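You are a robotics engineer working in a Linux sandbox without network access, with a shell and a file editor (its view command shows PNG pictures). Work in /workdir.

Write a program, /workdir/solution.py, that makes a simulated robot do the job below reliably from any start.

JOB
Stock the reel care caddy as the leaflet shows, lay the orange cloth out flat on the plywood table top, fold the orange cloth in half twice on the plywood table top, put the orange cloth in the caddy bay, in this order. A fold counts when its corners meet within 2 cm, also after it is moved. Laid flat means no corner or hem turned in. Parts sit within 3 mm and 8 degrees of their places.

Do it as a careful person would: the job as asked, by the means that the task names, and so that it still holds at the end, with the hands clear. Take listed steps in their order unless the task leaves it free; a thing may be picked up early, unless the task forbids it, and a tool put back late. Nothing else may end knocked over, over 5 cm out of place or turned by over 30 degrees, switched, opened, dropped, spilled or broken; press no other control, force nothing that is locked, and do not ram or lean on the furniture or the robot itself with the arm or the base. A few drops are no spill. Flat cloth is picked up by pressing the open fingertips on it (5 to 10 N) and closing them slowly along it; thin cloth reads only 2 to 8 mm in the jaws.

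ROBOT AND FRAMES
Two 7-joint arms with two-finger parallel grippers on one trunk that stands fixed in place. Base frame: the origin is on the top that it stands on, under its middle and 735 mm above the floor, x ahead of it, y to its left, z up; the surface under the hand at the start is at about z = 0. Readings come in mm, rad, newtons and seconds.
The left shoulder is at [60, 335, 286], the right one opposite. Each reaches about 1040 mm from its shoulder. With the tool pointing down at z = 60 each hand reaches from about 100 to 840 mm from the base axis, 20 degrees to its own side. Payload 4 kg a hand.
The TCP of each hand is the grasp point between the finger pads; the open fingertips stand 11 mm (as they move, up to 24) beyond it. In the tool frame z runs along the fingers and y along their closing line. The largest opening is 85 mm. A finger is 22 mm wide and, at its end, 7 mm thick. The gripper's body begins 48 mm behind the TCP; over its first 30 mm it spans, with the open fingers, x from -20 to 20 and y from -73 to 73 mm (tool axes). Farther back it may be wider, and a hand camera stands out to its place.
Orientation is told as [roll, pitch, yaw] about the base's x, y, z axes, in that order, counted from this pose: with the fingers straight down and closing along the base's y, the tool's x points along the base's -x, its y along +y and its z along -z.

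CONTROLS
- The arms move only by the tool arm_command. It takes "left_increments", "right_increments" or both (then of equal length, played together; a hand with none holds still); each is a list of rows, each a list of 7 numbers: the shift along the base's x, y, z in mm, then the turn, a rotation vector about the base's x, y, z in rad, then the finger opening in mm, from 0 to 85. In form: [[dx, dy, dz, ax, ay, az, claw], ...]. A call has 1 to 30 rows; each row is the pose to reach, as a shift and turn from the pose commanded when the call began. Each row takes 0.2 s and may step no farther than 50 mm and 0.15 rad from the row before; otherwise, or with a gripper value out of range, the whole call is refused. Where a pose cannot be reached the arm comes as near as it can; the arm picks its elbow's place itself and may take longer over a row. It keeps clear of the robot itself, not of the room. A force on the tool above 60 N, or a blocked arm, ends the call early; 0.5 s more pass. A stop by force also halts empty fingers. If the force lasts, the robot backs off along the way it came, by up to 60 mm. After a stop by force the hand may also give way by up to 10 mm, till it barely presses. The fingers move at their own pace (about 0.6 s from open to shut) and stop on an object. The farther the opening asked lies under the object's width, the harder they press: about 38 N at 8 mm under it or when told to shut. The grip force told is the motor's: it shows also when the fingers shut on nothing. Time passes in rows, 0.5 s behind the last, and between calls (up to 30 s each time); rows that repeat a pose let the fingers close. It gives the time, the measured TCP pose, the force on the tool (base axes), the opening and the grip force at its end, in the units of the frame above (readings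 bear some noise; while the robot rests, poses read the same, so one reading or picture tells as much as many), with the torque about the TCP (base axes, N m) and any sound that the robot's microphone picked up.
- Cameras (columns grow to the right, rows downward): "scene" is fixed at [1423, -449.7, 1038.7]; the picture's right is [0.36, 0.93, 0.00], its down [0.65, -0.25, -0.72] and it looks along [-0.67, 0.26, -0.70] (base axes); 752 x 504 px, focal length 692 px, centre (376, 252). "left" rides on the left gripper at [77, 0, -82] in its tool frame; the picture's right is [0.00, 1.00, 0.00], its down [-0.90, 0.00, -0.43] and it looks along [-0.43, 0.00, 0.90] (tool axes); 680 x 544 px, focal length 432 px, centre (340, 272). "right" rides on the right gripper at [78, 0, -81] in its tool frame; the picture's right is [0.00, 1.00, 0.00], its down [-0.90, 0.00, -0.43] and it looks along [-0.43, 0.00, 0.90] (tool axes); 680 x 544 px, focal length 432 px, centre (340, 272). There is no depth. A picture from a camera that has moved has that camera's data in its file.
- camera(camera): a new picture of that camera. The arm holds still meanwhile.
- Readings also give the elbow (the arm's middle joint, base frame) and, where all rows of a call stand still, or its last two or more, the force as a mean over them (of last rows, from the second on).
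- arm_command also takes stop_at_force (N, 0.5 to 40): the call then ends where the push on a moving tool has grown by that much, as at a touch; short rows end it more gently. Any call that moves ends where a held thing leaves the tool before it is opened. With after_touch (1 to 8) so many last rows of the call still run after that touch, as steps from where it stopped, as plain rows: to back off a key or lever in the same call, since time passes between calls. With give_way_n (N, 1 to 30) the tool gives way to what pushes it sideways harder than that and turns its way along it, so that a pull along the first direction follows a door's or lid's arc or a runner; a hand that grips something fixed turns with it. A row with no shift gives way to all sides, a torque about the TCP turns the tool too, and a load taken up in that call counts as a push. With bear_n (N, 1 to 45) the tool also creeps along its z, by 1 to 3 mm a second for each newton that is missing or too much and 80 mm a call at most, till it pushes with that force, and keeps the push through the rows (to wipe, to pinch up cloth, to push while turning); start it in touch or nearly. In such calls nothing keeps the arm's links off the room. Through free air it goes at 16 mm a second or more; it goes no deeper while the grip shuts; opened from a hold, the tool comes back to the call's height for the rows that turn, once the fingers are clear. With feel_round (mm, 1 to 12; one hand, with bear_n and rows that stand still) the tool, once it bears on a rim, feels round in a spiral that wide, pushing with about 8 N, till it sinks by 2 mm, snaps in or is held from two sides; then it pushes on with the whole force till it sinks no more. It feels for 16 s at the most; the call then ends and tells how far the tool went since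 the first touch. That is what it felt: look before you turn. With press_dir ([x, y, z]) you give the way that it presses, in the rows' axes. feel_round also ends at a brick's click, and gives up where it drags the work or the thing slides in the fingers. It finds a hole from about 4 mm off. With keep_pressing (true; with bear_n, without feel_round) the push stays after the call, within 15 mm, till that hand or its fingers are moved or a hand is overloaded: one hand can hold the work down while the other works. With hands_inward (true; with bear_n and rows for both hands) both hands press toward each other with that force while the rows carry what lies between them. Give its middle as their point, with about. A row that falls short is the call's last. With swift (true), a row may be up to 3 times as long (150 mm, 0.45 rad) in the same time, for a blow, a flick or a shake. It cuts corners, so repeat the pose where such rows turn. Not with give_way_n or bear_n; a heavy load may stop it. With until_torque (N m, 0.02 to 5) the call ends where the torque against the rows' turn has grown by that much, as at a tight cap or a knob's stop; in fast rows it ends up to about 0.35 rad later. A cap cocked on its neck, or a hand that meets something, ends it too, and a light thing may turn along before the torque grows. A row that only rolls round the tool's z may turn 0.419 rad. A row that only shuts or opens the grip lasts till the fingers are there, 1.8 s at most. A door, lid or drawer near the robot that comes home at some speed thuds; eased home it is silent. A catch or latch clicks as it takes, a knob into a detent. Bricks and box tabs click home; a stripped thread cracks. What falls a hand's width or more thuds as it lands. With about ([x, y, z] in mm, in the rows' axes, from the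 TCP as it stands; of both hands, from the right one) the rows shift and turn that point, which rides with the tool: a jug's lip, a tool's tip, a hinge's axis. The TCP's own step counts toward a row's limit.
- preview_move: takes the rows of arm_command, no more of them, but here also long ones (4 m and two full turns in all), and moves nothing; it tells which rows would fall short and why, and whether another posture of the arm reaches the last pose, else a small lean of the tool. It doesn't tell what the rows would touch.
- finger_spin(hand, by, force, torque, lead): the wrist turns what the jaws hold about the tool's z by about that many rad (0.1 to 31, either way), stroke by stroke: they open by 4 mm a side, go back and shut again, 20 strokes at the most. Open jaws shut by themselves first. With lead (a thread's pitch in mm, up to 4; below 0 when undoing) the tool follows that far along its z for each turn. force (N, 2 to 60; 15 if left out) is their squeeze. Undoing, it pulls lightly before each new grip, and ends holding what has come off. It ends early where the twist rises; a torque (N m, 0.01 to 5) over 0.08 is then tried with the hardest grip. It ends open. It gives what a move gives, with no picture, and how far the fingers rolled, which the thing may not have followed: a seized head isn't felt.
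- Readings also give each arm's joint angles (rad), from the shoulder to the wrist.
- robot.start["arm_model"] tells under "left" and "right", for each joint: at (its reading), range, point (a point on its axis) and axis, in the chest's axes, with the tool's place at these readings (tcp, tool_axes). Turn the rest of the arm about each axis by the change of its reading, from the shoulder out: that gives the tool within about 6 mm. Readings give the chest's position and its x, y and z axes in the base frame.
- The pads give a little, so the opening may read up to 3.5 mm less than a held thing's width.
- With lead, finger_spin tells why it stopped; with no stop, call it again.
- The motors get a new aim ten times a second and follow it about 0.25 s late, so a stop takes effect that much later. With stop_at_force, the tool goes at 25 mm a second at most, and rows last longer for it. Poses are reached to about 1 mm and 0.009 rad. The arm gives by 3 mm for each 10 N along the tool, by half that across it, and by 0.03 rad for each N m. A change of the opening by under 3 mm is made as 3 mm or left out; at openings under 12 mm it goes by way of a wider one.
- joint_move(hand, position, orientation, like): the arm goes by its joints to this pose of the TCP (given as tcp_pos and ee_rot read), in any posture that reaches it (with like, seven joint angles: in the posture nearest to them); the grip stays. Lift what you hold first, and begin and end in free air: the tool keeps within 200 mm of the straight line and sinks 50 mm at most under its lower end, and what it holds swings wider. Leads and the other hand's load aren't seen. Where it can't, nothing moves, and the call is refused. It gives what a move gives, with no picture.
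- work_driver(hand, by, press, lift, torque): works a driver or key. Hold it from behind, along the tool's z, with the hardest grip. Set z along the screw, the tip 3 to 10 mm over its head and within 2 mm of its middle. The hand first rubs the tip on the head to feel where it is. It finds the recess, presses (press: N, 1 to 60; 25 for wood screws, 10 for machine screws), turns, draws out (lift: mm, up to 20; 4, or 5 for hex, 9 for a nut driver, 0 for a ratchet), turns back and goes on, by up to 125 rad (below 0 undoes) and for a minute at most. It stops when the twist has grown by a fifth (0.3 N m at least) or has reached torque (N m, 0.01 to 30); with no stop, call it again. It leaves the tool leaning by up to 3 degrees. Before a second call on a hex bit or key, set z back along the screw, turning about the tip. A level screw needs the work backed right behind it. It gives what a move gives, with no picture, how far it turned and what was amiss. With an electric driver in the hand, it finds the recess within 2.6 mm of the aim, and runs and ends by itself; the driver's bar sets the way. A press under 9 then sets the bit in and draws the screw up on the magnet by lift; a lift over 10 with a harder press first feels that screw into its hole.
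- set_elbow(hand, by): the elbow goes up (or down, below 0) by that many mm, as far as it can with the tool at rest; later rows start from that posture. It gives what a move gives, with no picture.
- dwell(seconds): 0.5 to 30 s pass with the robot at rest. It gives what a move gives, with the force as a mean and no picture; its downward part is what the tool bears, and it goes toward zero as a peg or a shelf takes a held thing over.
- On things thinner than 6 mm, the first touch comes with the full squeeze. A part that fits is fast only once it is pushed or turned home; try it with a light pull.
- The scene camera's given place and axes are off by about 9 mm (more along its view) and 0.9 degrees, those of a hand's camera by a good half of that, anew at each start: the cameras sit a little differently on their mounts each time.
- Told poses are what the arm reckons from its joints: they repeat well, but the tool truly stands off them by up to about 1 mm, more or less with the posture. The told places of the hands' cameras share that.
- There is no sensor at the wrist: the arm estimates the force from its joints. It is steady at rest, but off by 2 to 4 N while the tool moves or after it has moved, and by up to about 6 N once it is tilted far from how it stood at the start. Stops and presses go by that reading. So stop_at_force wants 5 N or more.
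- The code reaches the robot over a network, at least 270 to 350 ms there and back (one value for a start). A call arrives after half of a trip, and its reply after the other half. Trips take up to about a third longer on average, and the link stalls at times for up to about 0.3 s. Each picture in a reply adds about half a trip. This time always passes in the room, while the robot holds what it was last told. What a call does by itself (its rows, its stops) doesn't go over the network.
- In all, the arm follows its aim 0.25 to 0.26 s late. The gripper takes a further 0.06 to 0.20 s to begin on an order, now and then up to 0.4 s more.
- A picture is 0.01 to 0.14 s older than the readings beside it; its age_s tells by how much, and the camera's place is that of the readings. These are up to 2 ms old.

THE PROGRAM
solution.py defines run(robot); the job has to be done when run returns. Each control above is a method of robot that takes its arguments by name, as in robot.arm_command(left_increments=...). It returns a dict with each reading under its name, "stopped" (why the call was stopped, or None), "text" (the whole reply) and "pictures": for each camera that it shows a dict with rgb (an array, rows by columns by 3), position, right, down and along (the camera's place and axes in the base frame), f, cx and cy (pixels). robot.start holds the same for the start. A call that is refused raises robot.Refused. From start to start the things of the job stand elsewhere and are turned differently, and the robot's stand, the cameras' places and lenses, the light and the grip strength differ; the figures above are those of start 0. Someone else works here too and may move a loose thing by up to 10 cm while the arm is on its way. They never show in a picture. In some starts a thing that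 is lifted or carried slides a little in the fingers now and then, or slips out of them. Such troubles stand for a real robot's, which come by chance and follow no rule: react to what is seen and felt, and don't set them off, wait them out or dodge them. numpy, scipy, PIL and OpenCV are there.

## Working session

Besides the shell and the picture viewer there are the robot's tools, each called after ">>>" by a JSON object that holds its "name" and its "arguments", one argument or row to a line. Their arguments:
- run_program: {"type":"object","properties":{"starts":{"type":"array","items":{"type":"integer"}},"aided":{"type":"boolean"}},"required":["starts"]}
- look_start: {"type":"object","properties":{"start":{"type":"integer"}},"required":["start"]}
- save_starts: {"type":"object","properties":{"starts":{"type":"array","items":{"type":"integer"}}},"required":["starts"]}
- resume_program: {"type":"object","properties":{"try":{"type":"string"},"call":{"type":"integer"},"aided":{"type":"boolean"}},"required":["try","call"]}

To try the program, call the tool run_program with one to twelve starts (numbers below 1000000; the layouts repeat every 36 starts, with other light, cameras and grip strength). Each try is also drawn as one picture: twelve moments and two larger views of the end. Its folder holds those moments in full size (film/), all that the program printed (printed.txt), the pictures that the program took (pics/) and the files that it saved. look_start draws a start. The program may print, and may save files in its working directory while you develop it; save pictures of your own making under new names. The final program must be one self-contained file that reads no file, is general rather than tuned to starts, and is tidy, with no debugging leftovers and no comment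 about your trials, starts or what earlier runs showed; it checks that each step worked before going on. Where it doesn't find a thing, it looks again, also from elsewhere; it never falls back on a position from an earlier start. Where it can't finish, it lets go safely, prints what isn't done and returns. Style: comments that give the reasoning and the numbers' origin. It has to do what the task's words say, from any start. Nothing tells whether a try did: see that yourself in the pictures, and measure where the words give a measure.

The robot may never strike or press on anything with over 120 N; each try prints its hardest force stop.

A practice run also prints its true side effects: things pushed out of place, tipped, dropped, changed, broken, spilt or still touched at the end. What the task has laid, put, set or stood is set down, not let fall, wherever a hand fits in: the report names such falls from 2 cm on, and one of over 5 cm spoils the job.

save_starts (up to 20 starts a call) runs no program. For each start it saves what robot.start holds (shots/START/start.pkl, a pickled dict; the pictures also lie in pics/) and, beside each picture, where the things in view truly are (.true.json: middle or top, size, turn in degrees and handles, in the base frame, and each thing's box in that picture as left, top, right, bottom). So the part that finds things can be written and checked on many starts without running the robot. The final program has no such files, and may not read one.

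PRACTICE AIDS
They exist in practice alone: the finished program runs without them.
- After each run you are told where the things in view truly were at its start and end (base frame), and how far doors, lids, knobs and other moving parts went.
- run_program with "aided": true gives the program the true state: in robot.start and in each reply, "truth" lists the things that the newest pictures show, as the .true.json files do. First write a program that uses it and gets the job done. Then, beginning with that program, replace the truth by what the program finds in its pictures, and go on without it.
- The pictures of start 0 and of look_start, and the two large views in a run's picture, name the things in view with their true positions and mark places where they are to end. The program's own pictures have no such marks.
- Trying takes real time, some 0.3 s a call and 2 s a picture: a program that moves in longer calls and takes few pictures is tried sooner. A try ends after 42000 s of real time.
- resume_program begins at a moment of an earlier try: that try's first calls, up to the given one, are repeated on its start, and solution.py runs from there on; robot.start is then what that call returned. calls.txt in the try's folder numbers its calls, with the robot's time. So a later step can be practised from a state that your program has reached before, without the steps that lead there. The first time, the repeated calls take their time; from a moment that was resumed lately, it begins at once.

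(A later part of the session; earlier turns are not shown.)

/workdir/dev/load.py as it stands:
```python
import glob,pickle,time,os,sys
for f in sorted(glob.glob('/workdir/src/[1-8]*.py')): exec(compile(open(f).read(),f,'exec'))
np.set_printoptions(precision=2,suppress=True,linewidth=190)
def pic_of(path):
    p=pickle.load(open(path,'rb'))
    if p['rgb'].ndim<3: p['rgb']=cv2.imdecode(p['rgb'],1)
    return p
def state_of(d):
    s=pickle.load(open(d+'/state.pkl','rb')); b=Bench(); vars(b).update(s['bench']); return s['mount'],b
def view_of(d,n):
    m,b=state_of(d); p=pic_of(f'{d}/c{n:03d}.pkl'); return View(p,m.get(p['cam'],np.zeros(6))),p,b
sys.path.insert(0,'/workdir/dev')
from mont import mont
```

```bash
cd /workdir; cat src/60_stock*; cat dev/x1.py
```

```text
# ---------------------------------------------------------------------------- stocking

SURE = 0.33             # likeness: a container in plain view gives over 0.4, other things under 0.3
GRIP_HEIGHT = 48.0      # TCP over the foot: the fingertips clear the rack, the palm the caps
HOVER = 80.0            # over the grip: the fingertips pass over all caps

Grip = namedtuple("Grip", "merit room pose")


def hole_of(part, caddy, z=HOLE_Z):
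    return to_base(caddy, (HOLE_U[part.hole], HOLE_V, z))


def in_its_hole(view, maps, part, caddy):
    """Whether the picture shows the container upright and fully down in its own hole."""
    rim = hole_of(part, caddy, RACK_Z)
    down = sharpen(view, maps, sunk(part, RACK_Z - HOLE_Z), rim, UP)
    on_top = sharpen(view, maps, part, rim, UP)
    return down.score > max(0.28, on_top.score) and dist(down.foot, rim) < 3.5


def finger_balls(pose):
    """The two fingers and their links as centres and radii."""
    balls = np.array([[0, side * (pose[6] / 2 + out), z, r] for side in (-1, 1) for out, z, r in
                      ((4, 14, 8), (5, 0, 10), (8, -15, 12), (20, -35, 17))])
    return pose[:3] + balls[:, :3] @ axes_of(pose).T, balls[:, 3]


def in_tool(pose, sighting):
    """The sighting in the tool frame, once the pads have centred the container between them."""
    R = axes_of(pose)
    return Sighting((sighting.foot - pose[:3]) @ R * [1, 0, 1],
                    unit(sighting.axis @ R * [1, 0, 1]), sighting.score)


def upright(held, foot, facing, opening):
    """The pose that has the held container upright with its foot there."""
    pose = pose_at(foot, facing, toward(facing) * np.arctan2(held.axis[0], -held.axis[2]), opening)
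    return changed(pose, by=-axes_of(pose) @ held.foot)


class Stocking:
    """Stands the containers in their holes, one after the other."""

    def __init__(self, rig, bench):
        self.rig, self.bench = rig, bench
        self.seen = {}        # by hole: the last sighting of each container that is still out
        self.seated = set()
        self.refuted = []     # (hole, foot) of sightings that a close look didn't bear out

    def hand_for(self, *points):
        """The arm on the bay's side works clear of the leaflet; it is taken if it reaches."""
        def strain(hand):
            spans = [dist(p[:2], SHOULDER[hand][:2]) for p in points]
            behind = from_base(self.bench.frame(), SHOULDER[hand])[1] > 0
            return max(0, max(spans) - 690, SHORTEST - min(spans)) + behind

        return min(HANDS, key=strain)

    def look(self, hand):
        view = self.rig.look(hand)
        return view, paint_maps(view, self.bench.white[hand])

    def missing(self):
        return [part for part in PARTS if part.hole not in self.seated | set(self.seen)]

    def known(self):
        return {hole: Sighting(hole_of(PARTS[hole], self.bench.frame()), UP, 1.0)
                for hole in self.seated} | self.seen

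    def gap(self, part, centres, radii):
        """How far these balls keep off the other containers, each taken as a chain of balls."""
        balls = [[0, 0, -1000, 0]]
        for hole, (foot, axis, _) in self.known().items():
            r, height = PARTS[hole].radius, height_of(PARTS[hole])
            if hole != part.hole:
                balls += [[*(foot + axis * s), r] for s in np.linspace(r / 2, height - r / 2, 9)]
        balls = np.array(balls)
        return (np.linalg.norm(centres[:, None] - balls[:, :3], axis=2)
                - balls[:, 3] - radii[:, None]).min()

    def spot_all(self, hand, centre):
        """Note where one new picture shows the containers that are missing."""
        view, maps = self.look(hand)
        self.bench.follow_caddy(hand, view)
        caddy = self.bench.caddy[hand]
        rests = places(caddy, centre, 200, 3.0)
        rests = rests[np.where(rests[:, 2] > 0, True, self.bench.room_at(rests) > 10)]
        for hole, sighting in self.known().items():
            blank_out(view, maps, PARTS[hole], sighting)
        # The black and the white one come last: the others' caps and labels look like them.
        for part in sorted(self.missing(), key=lambda p: p.bands[0][2] in ("black", "white")):
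            here = rests
            for foot in (foot for hole, foot in self.refuted if hole == part.hole):
                here = here[np.linalg.norm(here - foot, axis=1) > 25]
            sighting = find_standing(view, maps, part, here)
            if sighting.score < 0.45:
                if in_its_hole(view, maps, part, caddy):
                    self.seated.add(part.hole)
                    continue
                sighting = max(sighting, find_lying(view, maps, part, here), key=lambda s: s.score)
            if sighting.score > SURE:
                self.seen[part.hole] = sighting
                blank_out(view, maps, part, sighting)

    def search(self):
        """Look at the bay from several sides, then round the caddy, till all containers show."""
        self.seen = {}
        for u, v in ((0, -26), (0, 90), (0, -230), (240, 0), (-240, 0)):
            spot = to_base(self.bench.frame(), (u, v, 0))
            hand = self.hand_for(spot)
            park(self.rig, self.bench, other(hand))
            for turned in (-1.1, 1.1, 0, -1.9, 1.9):
                # From 70 mm beyond the spot the camera looks back at it and sees things' sides.
                beyond = 70 * toward(heading(outward(hand, spot)) + turned)
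                pose = above(hand, at(spot + beyond, 290), turned)
                if can_take(hand, pose) and self.bench.clearance(hand, pose) > 20:
                    travel(self.rig, self.bench, hand, pose)
                    self.spot_all(hand, spot)
                if not self.missing():
                    return
        self.refuted = []

    def top_grips(self, hand, part, foot):
        """Grips from above; closing across the rack's line is best, as so it goes in the hole."""
        along = self.bench.caddy[hand][2]
        for angle in np.radians(np.arange(-90, 91, 15)):
            pose = reaching(hand, pose_at(foot + UP * GRIP_HEIGHT, along + angle,
                                          opening=2 * part.radius + 23))
            if can_take(hand, pose):
                room = min(self.gap(part, *finger_balls(pose)),
                           self.bench.clearance(hand, pose) + 10, 6)
                yield Grip(room - abs(angle), room, pose)

    def side_grips(self, hand, part, sighting):
        """Grips across a fallen container, with the fingers leaning toward its foot."""
        caddy, (foot, axis, _) = self.bench.caddy[hand], sighting
        along, body = unit(at(axis, 0)), [z for z, r, _ in part.bands if r == part.radius][-1]
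        across = np.cross(UP, along)
        for lean, back, s, aside in itertools.product(
                np.radians([45, 35, 25, 15]), (0, np.pi), (min(body - 10, 42), 26), (0, -7, 7)):
            point = foot + axis * s
            pose = pose_at(point + across * aside, heading(along) + back, -along * lean,
                           2 * part.radius + 21)
            pose[:3] -= 10 * axes_of(pose)[:, 2]
            # The shut fingertips stay 2 mm off whatever lies under them.
            tips = [point + across * (aside + side * (part.radius + out))
                    for side in (-1, 1) for out in (12, 18)]
            lowest = floor_under(caddy, np.array(tips)).max() + 2
            raised = max(0, lowest + tip_drop(changed(pose, opening=2 * part.radius)) - pose[2])
            pose[2] += raised
            if can_take(hand, pose) and lowest < point[2] + part.radius / 3:
                balls = [np.concatenate(pair) for pair in
                         zip(finger_balls(pose), (b[1:] for b in arm_balls(hand, pose)))]
                room = min(self.gap(part, *balls), self.bench.clearance(hand, pose) + 22, 8)
                yield Grip(room + 4 * lean - 0.2 * raised - 0.1 * abs(aside) + 0.05 * s, room, pose)

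    def best_grip(self, hand, part, sighting):
        grips = (self.top_grips(hand, part, sighting.foot) if sighting.axis[2] == 1
                 else self.side_grips(hand, part, sighting))
        return max(grips, key=lambda grip: grip.merit, default=Grip(-np.inf, -np.inf, None))

    def close_on(self, hand, part):
        rig, width = self.rig, 2 * part.radius
        # 5 mm under its width presses with about 20 N: enough, and no harm to a thin tube.
        rig.go(hand, *(changed(rig.pose(hand), opening=width + d) for d in (5, -5)))
        return self.holds(hand, part)

    def holds(self, hand, part):
        return (self.rig.read[hand + "_grip_force"] > 8
                and abs(self.rig.width(hand) - 2 * part.radius) < 4)

    def let_go(self, hand, part):
        rig = self.rig
        here = changed(rig.pose(hand), opening=max(rig.opening[hand], 2 * part.radius + 13))
        rig.go(hand, here)
        back = here[:3] - axes_of(here)[:, 2] * HOVER   # out along the fingers
        rig.go(hand, reaching(hand, pose_at(back, here[3], here[4:6], here[6])))

    def look_at_grip(self, hand, part, held):
        view, maps = self.look(hand)
        return view, find_in_grip(view, maps, part, self.rig.pose(hand), held)

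    def stand_at(self, hand, part, held, foot, facing):
        """Carry what is held over the caps to that place, set it down upright and let go."""
        rig, opening = self.rig, self.rig.opening[hand]
        high = upright(held, at(foot, TALLEST + 25), facing, opening)
        rig.go(hand, changed(rig.pose(hand), z=max(high[2], 190)), high, step=25)
        if self.holds(hand, part):
            held = self.look_at_grip(hand, part, held)[1]
            rig.go(hand, upright(held, foot + 20 * UP, facing, opening), step=25)
            rig.feel_down(hand, upright(held, foot - 6 * UP, facing, opening), 6)
        self.let_go(hand, part)

    def take(self, hand, part):
        """Grip the standing container; gives its sighting in the tool frame, or None."""
        rig, foot = self.rig, self.seen[part.hole].foot
        grip = self.best_grip(hand, part, self.seen[part.hole]).pose
        # Someone may move it at any time: look from above, and again from between the fingers.
        # From 20 mm aside the camera sees enough of even the squat jar's side.
        hover = changed(grip, opening=WIDE, by=UP * HOVER + 20 * toward(grip[3]))
        travel(rig, self.bench, hand, reaching(hand, hover))
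        sighting = find_standing(*self.look(hand), part, places(self.bench.caddy[hand], foot, 21, 2))
        if sighting.score < SURE:
            self.refuted.append((part.hole, foot))
            return None
        self.seen[part.hole], grip = sighting, changed(grip, by=sighting.foot - foot)
        rig.go(hand, reaching(hand, changed(grip, by=UP * HOVER)))
        if rig.feel_down(hand, grip, 8):
            sighting = sharpen(*self.look(hand), part, sighting.foot, UP)
            # The palm hides the cap now, so the likeness is lower.
            if sighting.score > 0.2 and self.close_on(hand, part):
                return in_tool(rig.pose(hand), sighting)
        self.let_go(hand, part)
        return None

    def low_way(self, part, start):
        """A way for the foot, just over the rack, between the others to its hole; or None."""
        caddy = self.bench.frame()
        across = toward(caddy[2] + np.pi / 2) * (part.radius + 4)
        outline = np.array([UP * 10, UP * 30, UP * 45 + across, UP * 45 - across])
        radii = np.array([part.radius, part.radius, 13, 13])

        def room(way):
            points = np.concatenate([np.linspace(a, b, 16) for a, b in zip(way, way[1:])])
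            return self.gap(part, (points[:, None] + outline).reshape(-1, 3), np.tile(radii, 48))

        # Over to a lane that runs along the rack, down that lane, and square to the hole.
        end = HOLE_U[part.hole]
        ways = [np.vstack([start, to_base(caddy, [[u, v, z], [end, v, z], [end, HOLE_V, z]])])
                for u, v, z in grid((0, 20), (130, 70), 10, start[2]).reshape(-1, 3)]
        best = max(ways, key=lambda way: min(room(way), 8) - 0.01 * sum(map(dist, way, way[1:])))
        return best if room(best) > 3 else None

    def carry(self, hand, part, held):
        """Bring the container over its hole, the foot 14 mm over the rim."""
        rig, caddy, grip = self.rig, self.bench.caddy[hand], self.rig.pose(hand)
        start, end, way = self.seen[part.hole].foot, hole_of(part, caddy, RACK_Z + 14), None
        # Carried low it has little way to fall; otherwise it goes over all the caps.
        if abs(wrap(caddy[2] - grip[3])) < 0.1 and not self.missing() and start[2] == BAY_Z:
            way = self.low_way(part, at(start, end[2]))
        if way is not None:
            rig.go(hand, *(upright(held, p, caddy[2], grip[6]) for p in way), stop_at_force=10)
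        if way is None or dist(rig.pose(hand)[:3], upright(held, end, caddy[2], 0)[:3]) > 5:
            high = upright(held, at(end, max(TALLEST, start[2]) + 22), caddy[2], grip[6])
            if self.holds(hand, part):
                rig.go(hand, changed(rig.pose(hand), z=high[2]), high,
                       upright(held, end + 10 * UP, caddy[2], grip[6]), step=25)

    def insert(self, hand, part, held):
        """Lower the container into its hole and let go; gives None then, else how it is held."""
        rig, opening = self.rig, self.rig.opening[hand]
        for attempt in range(3):
            if not self.holds(hand, part):
                break
            # It may have slid on the way, and the caddy stands loose: look at both.
            view, held = self.look_at_grip(hand, part, held)
            if not self.bench.check_caddy(hand, view):
                break
            caddy = self.bench.caddy[hand]
            over, down = (upright(held, hole_of(part, caddy, z), caddy[2], opening)
                          for z in (RACK_Z + 5, HOLE_Z - 8))
            rig.go(hand, changed(over, z=max(over[2], rig.pose(hand)[2])))
            rig.go(hand, over, down, stop_at_force=6)
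            if attempt and rig.pose(hand)[2] > down[2] + 14 and self.holds(hand, part):
                rig.go(hand, rig.pose(hand), bear_n=8, feel_round=3)
                rig.go(hand, changed(rig.pose(hand), z=down[2]), stop_at_force=6)
            if rig.pose(hand)[2] < down[2] + 14:   # on the rim it would be 28 mm short
                self.let_go(hand, part)
                return None
            rig.go(hand, changed(rig.pose(hand), z=over[2] + 8))
        return held

    def seat(self, hand, part):
        rig, bench, held = self.rig, self.bench, self.take(hand, part)
        if held is None:
            return
        self.refuted, facing = [], rig.pose(hand)[3]
        self.carry(hand, part, held)
        held = self.insert(hand, part, held)
        if held is None:
            rig.go(hand, changed(rig.pose(hand), opening=WIDE, by=15 * toward(bench.caddy[hand][2])))
            view, maps = self.look(hand)
            if bench.check_caddy(hand, view) and in_its_hole(view, maps, part, bench.caddy[hand]):
                self.seated.add(part.hole)
        elif self.holds(hand, part):
            self.stand_at(hand, part, held, self.seen[part.hole].foot, facing)   # to start afresh
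        else:
            self.let_go(hand, part)

    def stand_up(self, hand, part):
        """Pick up a fallen container, turn it upright and stand it on the free table top."""
        rig, bench, sighting, looks = self.rig, self.bench, self.seen[part.hole], []
        middle = sighting.foot + sighting.axis * height_of(part) / 2
        for turned in (-1.2, 1.2):
            beyond = 10 * toward(heading(outward(hand, middle)) + turned)
            travel(rig, bench, hand, above(hand, at(middle + beyond, 150), turned))
            looks.append(self.look(hand))
        sighting = fit_freely(looks, part, sighting)
        grip = self.best_grip(hand, part, sighting).pose
        if sighting.score < 0.28 or grip is None:
            self.refuted.append((part.hole, self.seen[part.hole].foot))
            return
        travel(rig, bench, hand, reaching(hand, changed(grip, z=TALLEST + 50)))
        if not rig.feel_down(hand, grip, 7):
            rig.go(hand, changed(rig.pose(hand), by=3 * UP))
        if not self.close_on(hand, part):
            self.let_go(hand, part)
            return
        self.refuted, grip, options = [], rig.pose(hand), []
        held = in_tool(grip, sighting)
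        for foot, facing in itertools.product(places(bench.frame(), bench.frame(), 280, 40),
                                              np.radians(np.arange(0, 360, 30))):
            if (bench.room_at(foot) > 60 and 350 < dist(foot[:2], SHOULDER[hand][:2]) < 660
                    and abs(from_base(bench.frame(), foot)[0]) < 220):   # short of the cloth
                pose = upright(held, foot, facing, grip[6])
                if all(can_take(hand, changed(pose, by=UP * up)) for up in (0, 140)):
                    room = min(bench.clearance(hand, pose, TALLEST),
                               self.gap(part, *arm_balls(hand, pose)), 30)
                    options.append((room - 0.02 * dist(foot, middle)
                                    - 3 * abs(wrap(facing - grip[3])), foot, facing))
        if options:
            self.stand_at(hand, part, held, *max(options, key=lambda option: option[0])[1:])
        else:
            self.let_go(hand, part)

    def stock(self):
        """Go on till all containers stand in their holes."""
        for _ in range(4 * len(PARTS)):
            if self.missing():
                self.search()
            jobs = [(self.hand_for(sighting.foot, hole_of(PARTS[hole], self.bench.frame())),
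                     PARTS[hole], sighting) for hole, sighting in sorted(self.seen.items())]
            # In the leaflet's order, except that one which is hemmed in waits for the others.
            rooms = [min(self.best_grip(*job).room, 0) for job in jobs]
            if not jobs or max(rooms) < -15:
                break
            hand, part, sighting = jobs[np.argmax(rooms)]
            park(self.rig, self.bench, other(hand))
            (self.seat if sighting.axis[2] == 1 else self.stand_up)(hand, part)
            del self.seen[part.hole]
        left = [part.name for part in PARTS if part.hole not in self.seated]
        if left:
            raise Trouble("not in the caddy's holes: " + ", ".join(left))


def dev_run(robot):
    """stock, but first topple a container on purpose to practise the recovery"""
    start = int(os.getcwd().split('start')[-1]); rng = np.random.default_rng(start)
    rig = Rig(robot); bench = survey(rig); st = Stocking(rig, bench)
    victim = PARTS[start % 7]; carry = st.carry; done = []
    def sabotage(hand, part, held):
        if part is victim and not done:
            done.append(1); p = rig.pose(hand); a = rng.uniform(0, 2 * np.pi); q = changed(p, z=170)
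            if start % 3:
                q2 = pose_at(to_base(bench.frame(), (rng.uniform(-70, 70), rng.uniform(-60, 0), 150)), p[3], toward(a) * 0.6, p[6])
                rig.go(hand, q, reaching(hand, q2)); rig.go(hand, changed(rig.pose(hand), opening=85)); rig.wait(2)
                rig.look(hand); print('DROPPED', robot.truth.get(part.name)); return
            rig.go(hand, changed(p, by=6 * toward(p[3]) + 2 * UP), changed(p, by=UP * 14 * 1.0))
            q = rig.pose(hand); q[4:6] += 0.25 * toward(p[3])[:2]; rig.go(hand, q)
            rig.go(hand, changed(q, by=-20 * UP), stop_at_force=16); print('SWUNG')
        carry(hand, part, held)
    st.carry = sabotage
    st.stock()
    for hand in HANDS: park(rig, bench, hand)
```

```bash
cd /workdir; cat src/40_parts*; cat dev/t27.py dev/t28.py dev/t26.py dev/mkset.py
```

```text
# ---------------------------------------------------------------------- the containers

# Mean and spread of each paint in View.tones against the labels' white. The flat top of
# a black cap mirrors the ceiling and looks grey ("lid").
PAINTS = {
    "blue": ((-0.15, -0.45, -1.5), (0.20, 0.17, 0.55)),
    "green": ((-0.40, 0.55, -1.4), (0.22, 0.20, 0.55)),
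    "yellow": ((0.27, 1.00, -0.8), (0.15, 0.28, 0.55)),
    "red": ((1.05, 0.28, -1.4), (0.27, 0.20, 0.55)),
    "purple": ((0.50, -0.58, -1.2), (0.20, 0.25, 0.55)),
    "white": ((0.04, 0.03, -0.35), (0.10, 0.12, 0.40)),
    "black": ((0.14, 0.06, -1.95), (0.18, 0.18, 0.45)),
    "lid": ((-0.03, -0.10, -1.05), (0.10, 0.11, 0.50)),
}

# bands: (height of the upper end, radius there, paint), from the foot up.
Part = namedtuple("Part", "name hole radius bands")


def container(name, hole, radius, paint, label, shoulder, neck, height, cap="black"):
    """A round container with a 15 mm label; neck is (height, radius) where the cap begins."""
    bands = [(label, radius, paint), (label + 15, radius, "white"), (shoulder, radius, paint)]
    if neck:
        bands.append((neck[0], neck[1], paint))
    bands.append((height, neck[2] if neck else radius, cap))
    return Part(name, hole, radius, bands)


# In the leaflet's order: step 2 the two jars, step 3 the two bottles, step 4 the three
# tubes. The holes shrink along the rack, each about 1 mm wider than its container.
PARTS = [
    container("grease jar", 0, 18.9, "blue", 18.5, 36.5, None, 47),
    container("polish jar", 1, 16.4, "white", 26.5, 45, None, 55),
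    container("cleaner bottle", 2, 14.5, "green", 48, 65.5, (72, 7.5, 7.5), 86),
    container("reel oil bottle", 3, 12.5, "yellow", 33, 50, (57, 4.5, 1.3), 81),
    container("swab tube", 4, 10.5, "red", 53.5, 71.5, None, 81.5),
    container("wax stick", 5, 8.4, "black", 27, 45, None, 64, cap="white"),
    container("graphite tube", 6, 7.0, "purple", 31, 49, (54, 3.5, 1.3), 75),
]

# Where a container is: the middle of its foot, its axis, and how well the picture agrees.
Sighting = namedtuple("Sighting", "foot axis score")
NOT_SEEN = Sighting(np.zeros(3), UP, 0.0)


def height_of(part):
    return part.bands[-1][0]


def sunk(part, depth):
    """What shows of the container when it stands that deep in a hole."""
    return part._replace(bands=[(z - depth, r, paint) for z, r, paint in part.bands
                                if z > depth + 3])


def sections(part):
    """(lower height, lower radius, upper height, upper radius, paint) of each band."""
    low = (0.0, part.radius)
    for z, r, paint in part.bands:
        yield (*low, z, r, paint)
        low = z, r


def facing(axis, sight):
    """Two unit vectors across the axis: toward the camera and to the side of that."""
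    front = unit(sight - axis * (sight @ axis) + 1e-6 * np.cross(axis, [1, 2, 3]))
    return front, np.cross(axis, front)


def skin(part, axis, sight):
    """Surface points (from the foot) that face a camera in the direction sight, by paint."""
    front, side = facing(axis, sight)
    around = np.array([np.cos(a) * front + np.sin(a) * side for a in np.linspace(-1.1, 1.1, 7)])
    patches = {}
    for z0, r0, z1, r1, paint in sections(part):
        for t in np.arange(2.0, z1 - z0 - 0.9, 5.0) / (z1 - z0):
            patches.setdefault(paint, []).append(axis * (z0 + t * (z1 - z0))
                                                 + around * (r0 + t * (r1 - r0)))
    z, r, paint = part.bands[-1]
    if r > 5 and sight @ axis > 0.5:
        disc = np.concatenate([around * 0.8, around * -0.8, around[::3] * 0.3]) * r + axis * z
        patches.setdefault("lid" if paint == "black" else paint, []).append(disc)
    return {paint: np.concatenate(rows) for paint, rows in patches.items()}


def contours(part, axis, sight):
    """Points and tangents (from the foot) of the outline and of the borders between bands."""
    front, side = facing(axis, sight)
    points, tangents = [], []

    def arc(z, r, angles):
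        for a in angles:
            points.append(axis * z + r * (np.cos(a) * front + np.sin(a) * side))
            tangents.append(np.cos(a) * side - np.sin(a) * front)

    for z0, r0, z1, r1, paint in sections(part):
        if r0 == part.radius:
            arc(z0, r0, np.linspace(-1.3, 1.3, 13))
        if r0 == r1:
            for z, s in itertools.product(np.arange(z0 + 1.5, z1, 3.0), (-1, 1)):
                points.append(axis * z + s * side * r0)
                tangents.append(axis)
    z, r, _ = part.bands[-1]
    if r > 5:
        arc(z, r, np.arange(36) * np.pi / 18)
    return np.array(points), np.array(tangents)


def paint_maps(view, white):
    """For each paint, how much each pixel looks like it (0 to 1)."""
    tones = view.tones(white)
    return {name: np.exp(-0.5 * (((tones - np.float32(mean)) / np.float32(spread)) ** 2).sum(2))
            for name, (mean, spread) in PAINTS.items()}


def likeness(view, maps, part, feet, axis):
    """How well the container's paints match at each of these feet; all paints count alike."""
    scores = np.zeros(len(feet))
    sights = unit(view.p - feet - axis * height_of(part) / 2)
    groups = np.unique(np.round(sights * 5), axis=0, return_inverse=True)[1].ravel()
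    for group in np.unique(groups):   # feet seen from much the same side share their points
        members = groups == group
        shares = []
        for paint, points in skin(part, axis, unit(sights[members].mean(0))).items():
            pixels = view.project(feet[members, None] + points)
            # What is hidden speaks neither for nor against it.
            match = np.where(view.sees(pixels), view.sample(maps[paint], pixels), 0.15)
            shares.append(match.mean(1))
        scores[members] = np.prod(np.array(shares) + 0.004, axis=0) ** (1 / len(shares))
    return scores


def crispness(view, part, feet, axis):
    """How strong the picture's edges are along the container's contours at each of these feet."""
    foot = feet.mean(0)
    points, tangents = contours(part, axis, unit(view.p - foot - axis * height_of(part) / 2))
    along = unit(view.project(foot + points + tangents) - view.project(foot + points))
    pixels = view.project(feet[:, None] + points)
    across = (view.sample(view.slopes[0], pixels) * along[:, 1:]
              - view.sample(view.slopes[1], pixels) * along[:, :1])
    return (np.sqrt(np.linalg.norm(across, axis=-1)) * view.sees(pixels)).mean(1)


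def agreement(view, maps, part, feet, axis):
    """The paints keep a fit from a wrong edge; the contours make it sharp."""
    return likeness(view, maps, part, feet, axis) * (0.05 + crispness(view, part, feet, axis))


def sharpen(view, maps, part, foot, axis):
    """Shift the foot on its level by up to 4 mm, to where the picture agrees best."""
    for half, step in ((4, 0.5), (0.4, 0.1)):
        feet = grid(foot, (half, half), step, foot[2]).reshape(-1, 3)
        foot = feet[agreement(view, maps, part, feet, axis).argmax()]
    return Sighting(foot, axis, likeness(view, maps, part, foot[None], axis)[0])


def blank_out(view, maps, part, sighting):
    """Cover a container that is accounted for, so that its cap and label pass for no other's."""
    foot, axis, _ = sighting
    rim = np.array([np.cos(a) * x + np.sin(a) * y for x, y in [facing(axis, view.p - foot)]
                    for a in np.arange(12) * np.pi / 6])
    points = np.concatenate([foot + axis * z + rim * r
                             for z, r, *_ in [(0, part.radius)] + part.bands])
    if ((points - view.p) @ view.R[:, 2]).min() > 20:
        hull = cv2.convexHull(view.project(points).round().astype(np.int32))
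        for image in maps.values():
            cv2.fillConvexPoly(image, hull, 0.05)


def find_in_grip(view, maps, part, pose, held):
    """The held container in the tool frame: it may have slid or swung between the flat pads."""
    R = axes_of(pose)

    def best(shift, angle, reach, swing):
        shifts = shift + grid((0, 0), (reach, reach), reach / 6, 0).reshape(-1, 3)[:, [0, 2, 1]]
        likely = np.exp(-(shifts[:, 0] / 7) ** 2)   # its weight pulls it down, not aside
        found = []
        for tried in angle + np.linspace(-swing, swing, 13):
            swung = Rot.from_rotvec([0, tried, 0]).as_matrix()
            feet, axis = swung @ held.foot + shifts, swung @ held.axis
            scores = agreement(view, maps, part, pose[:3] + feet @ R.T, R @ axis) * likely
            k = scores.argmax()
            found.append((Sighting(feet[k], axis, scores[k]), shifts[k], tried))
        return max(found, key=lambda entry: entry[0].score)

    state = np.zeros(3), 0.0
    for reach, swing in ((15, 0.6), (5, 0.15), (1.5, 0.04), (0.5, 0.01)):
        moved, *state = best(*state, reach, swing)
    # One picture tells depth poorly: a change is believed only where it fits clearly better.
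    return moved if moved.score > 1.2 * best(np.zeros(3), 0.0, 0.6, 0.01)[0].score else held


def floor_under(caddy, points):
    """Height of what a thing rests on there: the table, the bay's floor, or rack and walls."""
    local = from_base(caddy, points)[..., :2]
    floor = np.where((np.abs(local) < CADDY_HALF).all(-1), RACK_Z, 0.0)
    return np.where((np.abs(local - BAY_MIDDLE) < BAY_HALF).all(-1), BAY_Z, floor)


def places(caddy, centre, half, step):
    """A grid of resting places round the centre."""
    points = grid(centre, (half, half), step, 0).reshape(-1, 3)
    points[:, 2] = floor_under(caddy, points)
    return points


def near_paint(view, maps, part, points):
    """Which of these points show within 8 pixels of the container's body paint."""
    pixels = view.project(points)
    paint = cv2.dilate(maps[part.bands[0][2]], np.ones((17, 17), np.uint8))
    return view.sees(pixels) & (view.sample(paint, pixels) > 0.3)


def find_standing(view, maps, part, feet):
    """The best of these places for the container upright."""
    feet = feet[near_paint(view, maps, part, feet + UP * part.bands[0][0] / 2)]
    if not len(feet):
        return NOT_SEEN
    return sharpen(view, maps, part, feet[likeness(view, maps, part, feet, UP).argmax()], UP)


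def find_lying(view, maps, part, rests):
    """The best of these places, and the best heading, for the container on its side."""
    # The middle of its lowest band lies over the place, one radius up.
    bands = rests + UP * part.radius
    bands, best = bands[near_paint(view, maps, part, bands)], NOT_SEEN
    for angle in np.radians(np.arange(0, 360, 8)) if len(bands) else ():
        feet = bands - toward(angle) * part.bands[0][0] / 2
        scores = likeness(view, maps, part, feet, toward(angle))
        if scores.max() > best.score:
            best = Sighting(feet[scores.argmax()], toward(angle), scores.max())
    return best


def fit_freely(looks, part, sighting):
    """Place and slant of a fallen container from several (view, maps): it may lean on something."""
    half = height_of(part) / 2
    middle = sighting.foot + sighting.axis * half

    def placed(x):
        angle, slant = heading(sighting.axis) + x[3] / half, x[4] / half
        axis = toward(angle) * np.cos(slant) + UP * np.sin(slant)
        return (middle + x[:3] - axis * half)[None], axis

    def misfit(x):
        return -sum(agreement(view, maps, part, *placed(x))[0] for view, maps in looks)

    # Seen from one side only, a higher place looks much like a nearer one: start from several.
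    ray = (looks[0][0].p - middle) / (looks[0][0].p - middle)[2]
    starts = [np.append(ray * up, [0, slant])
              for up, slant in itertools.product((-8, 0, 10, 20), (-12, 0, 12))]
    bounds = [(-30, 30)] * 4 + [(-0.8 * half, 0.8 * half)]
    fits = [minimize(misfit, x, method="Nelder-Mead", bounds=bounds,
                     options={"initial_simplex": x + 4 * np.eye(6, 5), "xatol": 0.2})
            for x in sorted(np.clip(starts, -25, 25), key=misfit)[:3]]
    feet, axis = placed(min(fits, key=lambda fit: fit.fun).x)
    return Sighting(feet[0], axis,
                    max(likeness(view, maps, part, feet, axis)[0] for view, maps in looks))


import pickle,numpy as np,cv2
from scipy.ndimage import gaussian_filter
rows=pickle.load(open('/workdir/tmp/tips.pkl','rb')); g=np.arange(-15,85,1.0)
def line(first): return sum(np.exp(-0.5*((g-first-59.6*k)/2.6)**2) for k in (0,1))
good=[r for r in rows if r['op']>0.9 and r['dist']<4 and r['score']>0.8]
for r in good[:12]:
    T=r['tone'][...,2]; out=[]
    for A in (T,T.T):
        p=np.median(A[:,30:70],1); out.append((int(g[17:33][p[17:33].argmin()]),int(g[70:][p[70:].argmin()]),round(float(np.median(p[40:70])-p[17:33].min()),2)))
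    print(out)
def ncc(r,size,ch,sig,rot=(-4,0,4)):
    best=-1; T=r['tone']; X=(T[...,2] if ch==0 else T[...,2]-ch*T[...,0]).astype(np.float32)
    for a in rot:
        Y=cv2.warpAffine(X,cv2.getRotationMatrix2D((15,15),a,1),(100,100),borderMode=cv2.BORDER_REPLICATE)[17:15+size,17:15+size]
        Y=Y-gaussian_filter(Y,sig); Y=np.clip(Y,-0.1,0.1); Y/=np.linalg.norm(Y)
        for f1 in (3,5,7,10,12,14):
            for f2 in (3,5,7,10,12,14):
                P=-(line(f1)[:,None]+line(f2)[None])[17:15+size,17:15+size]; k=(f1,f2,size,sig)
                if k not in C: P=P-gaussian_filter(P,sig); C[k]=P/np.linalg.norm(P)
                best=max(best,(C[k]*Y).sum())
    return best
C={}
use=[r for r in rows if r['op']<0.9]; D=np.array([r['dist'] for r in use]); sc=np.array([r['score'] for r in use]); y=D<9; neg=D>20
def auc(s,m): a,b=s[y&m],s[neg&m]; return (a[:,None]>b).mean()
print('geom',auc(sc,sc>0.5),auc(sc,sc>0))
for size in (45,82):
    for ch in (0,2):
        for sig in (5,9):
            s=np.array([ncc(r,size,ch,sig) for r in use]); print(size,ch,sig,'%.3f %.3f  prod %.3f %.3f'%(auc(s,sc>0.5),auc(s,sc>0),auc(s*sc,sc>0.5),auc(s*sc**.5,sc>0)),np.percentile(s[y&(sc>.5)],[10,25,50,75]).round(2),np.percentile(s[neg&(sc>.5)],[50,75,90,97]).round(2))
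exec(open('/workdir/dev/load.py').read())
S=pickle.load(open('tmp/set.pkl','rb')); A=[]
for d,n,o,op,c in S:
    if op<0.96 or np.linalg.norm(o-np.roll(o,1,0),axis=1).min()<296: continue
    v,p,b=view_of(d,n); ol=see_cloth(v,b,p['cam'],c); q=ol.quad(); q=q[[np.linalg.norm(q[:,:2]-x[:2],axis=1).argmin() for x in o]]
    t=np.linspace(-10,320,331)/310; a,bb=t[:,None,None],t[None,:,None]
    P=q[0]*(1-a)*(1-bb)+q[1]*a*(1-bb)+q[2]*a*bb+q[3]*(1-a)*bb
    T=v.sample(v.tones(b.white[p['cam']]),v.project(P)); A.append(T-np.median(T,(0,1)))
M=np.median(A,0); print(len(A))
for X in (M[...,2],M[...,2].T):
    p=np.median(X[:,40:290],1)*100; print(p[10:90:2].round().astype(int)); print(p[::-1][10:90:2].round().astype(int)); print(np.flatnonzero((p==-maximum_filter1d(-p,31))&(p<-3))-10)
cv2.imwrite('tmp/v.jpg',cv2.resize(np.clip(128+M[...,2]*500,0,255).astype(np.uint8),None,fx=2,fy=2))
exec(open('/workdir/dev/load.py').read())
S=pickle.load(open('tmp/set.pkl','rb')); rows=[]
for d,n,o,op,c in S:
    v,p,b=view_of(d,n); ol=see_cloth(v,b,p['cam'],c); T=v.tones(b.white[p['cam']]); B=ol.border
    for cr in ol.corners():
        i=np.linalg.norm(B-cr.point,axis=1).argmin(); r=dict(d=d,n=n,op=op,score=cr.score,p=cr.point,inw=cr.inward)
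        k=np.linalg.norm(o[:,:2]-cr.point[:2],axis=1).argmin(); r['dist']=dist(o[k,:2],cr.point[:2]); r['z']=o[k,2]
        r['arms']=[B.take(i+s*np.arange(0,130),0,mode='wrap') for s in (-1,1)]
        dep=np.arange(0,30,1.0); r['prof']=[]
        for s,arm in zip((-1,1),r['arms']):
            tang=unit(B.take(i+s*np.arange(130)+6,0,mode='wrap')-B.take(i+s*np.arange(130)-6,0,mode='wrap')); nrm=np.cross(UP,tang)
            r['prof'].append(v.sample(T,v.project(arm[:,None]+nrm[:,None]*np.arange(-10,30,1.0)[:,None])))
        x=cr.inward; y=np.cross(UP,x); g=np.arange(-15,85,1.0); e1,e2=unit(x-y),unit(x+y)
        P=v.project(cr.point+g[:,None,None]*e1+g[None,:,None]*e2); r['patch']=v.sample(v.rgb,P); r['tone']=v.sample(T,P)
        rows.append(r)
pickle.dump(rows,open('tmp/tips.pkl','wb'))
sc=np.array([r['score'] for r in rows]); D=np.array([r['dist'] for r in rows]); op=np.array([r['op'] for r in rows])
for a,b in ((0,.05),(.05,.1),(.1,.2),(.2,.35),(.35,.5),(.5,.7),(.7,1.01)):
    m=(sc>=a)&(sc<b)&(op<0.9); print(a,b,m.sum(),'true',(D[m]<9).sum(),'near',((D[m]>=9)&(D[m]<25)).sum(),'false',(D[m]>=25).sum())
sel=[r for r in rows if r['score']>0.3 and r['dist']>=15 and r['op']<0.9][:45]+[r for r in rows if r['score']<0.3 and r['dist']<8 and r['op']<0.9][:45]
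ims=[]
for r in sel:
    im=cv2.resize(r['patch'],(120,120)); cv2.putText(im,'%.2f %d z%d'%(r['score'],r['dist'],r['z']),(2,115),0,0.4,(0,0,0),1); ims.append(im)
while len(ims)%15: ims.append(ims[0]*0)
cv2.imwrite('tmp/v.jpg',np.vstack([np.hstack(ims[k:k+15]) for k in range(0,len(ims),15)])[...,::-1],[1,90])
"""collect all whole-cloth looks of some runs into tmp/set.pkl: (dir, n, own corners)"""
exec(open('/workdir/dev/load.py').read())
out=[]; seen=set()
for d in sorted(sum((glob.glob('runs/'+a) for a in sys.argv[1:]),[])):
    for f in sorted(glob.glob(d+'/c*.pkl')):
        n=int(f[-7:-4]); p=pickle.load(open(f,'rb')); t=[x for x in p['truth'] or [] if x['name']=='orange cloth']
        if p['cam']=='scene' or not t or p['position'][2]<450: continue
        o=np.array(t[0]['own_corners']); key=(d[-7:],*(o//4).ravel())
        if key in seen or o[:,2].max()>70 or o[:,2].min()<-5: continue
        v,p,b=view_of(d,n); ol=see_cloth(v,b,p['cam'],at(t[0]['centre'],0))
        if ol is None or not ol.whole: continue
        seen.add(key); out.append((d,n,o,t[0]['lies_open'],at(t[0]['centre'],0)))
pickle.dump(out,open('tmp/set.pkl','wb')); print(len(out))
```

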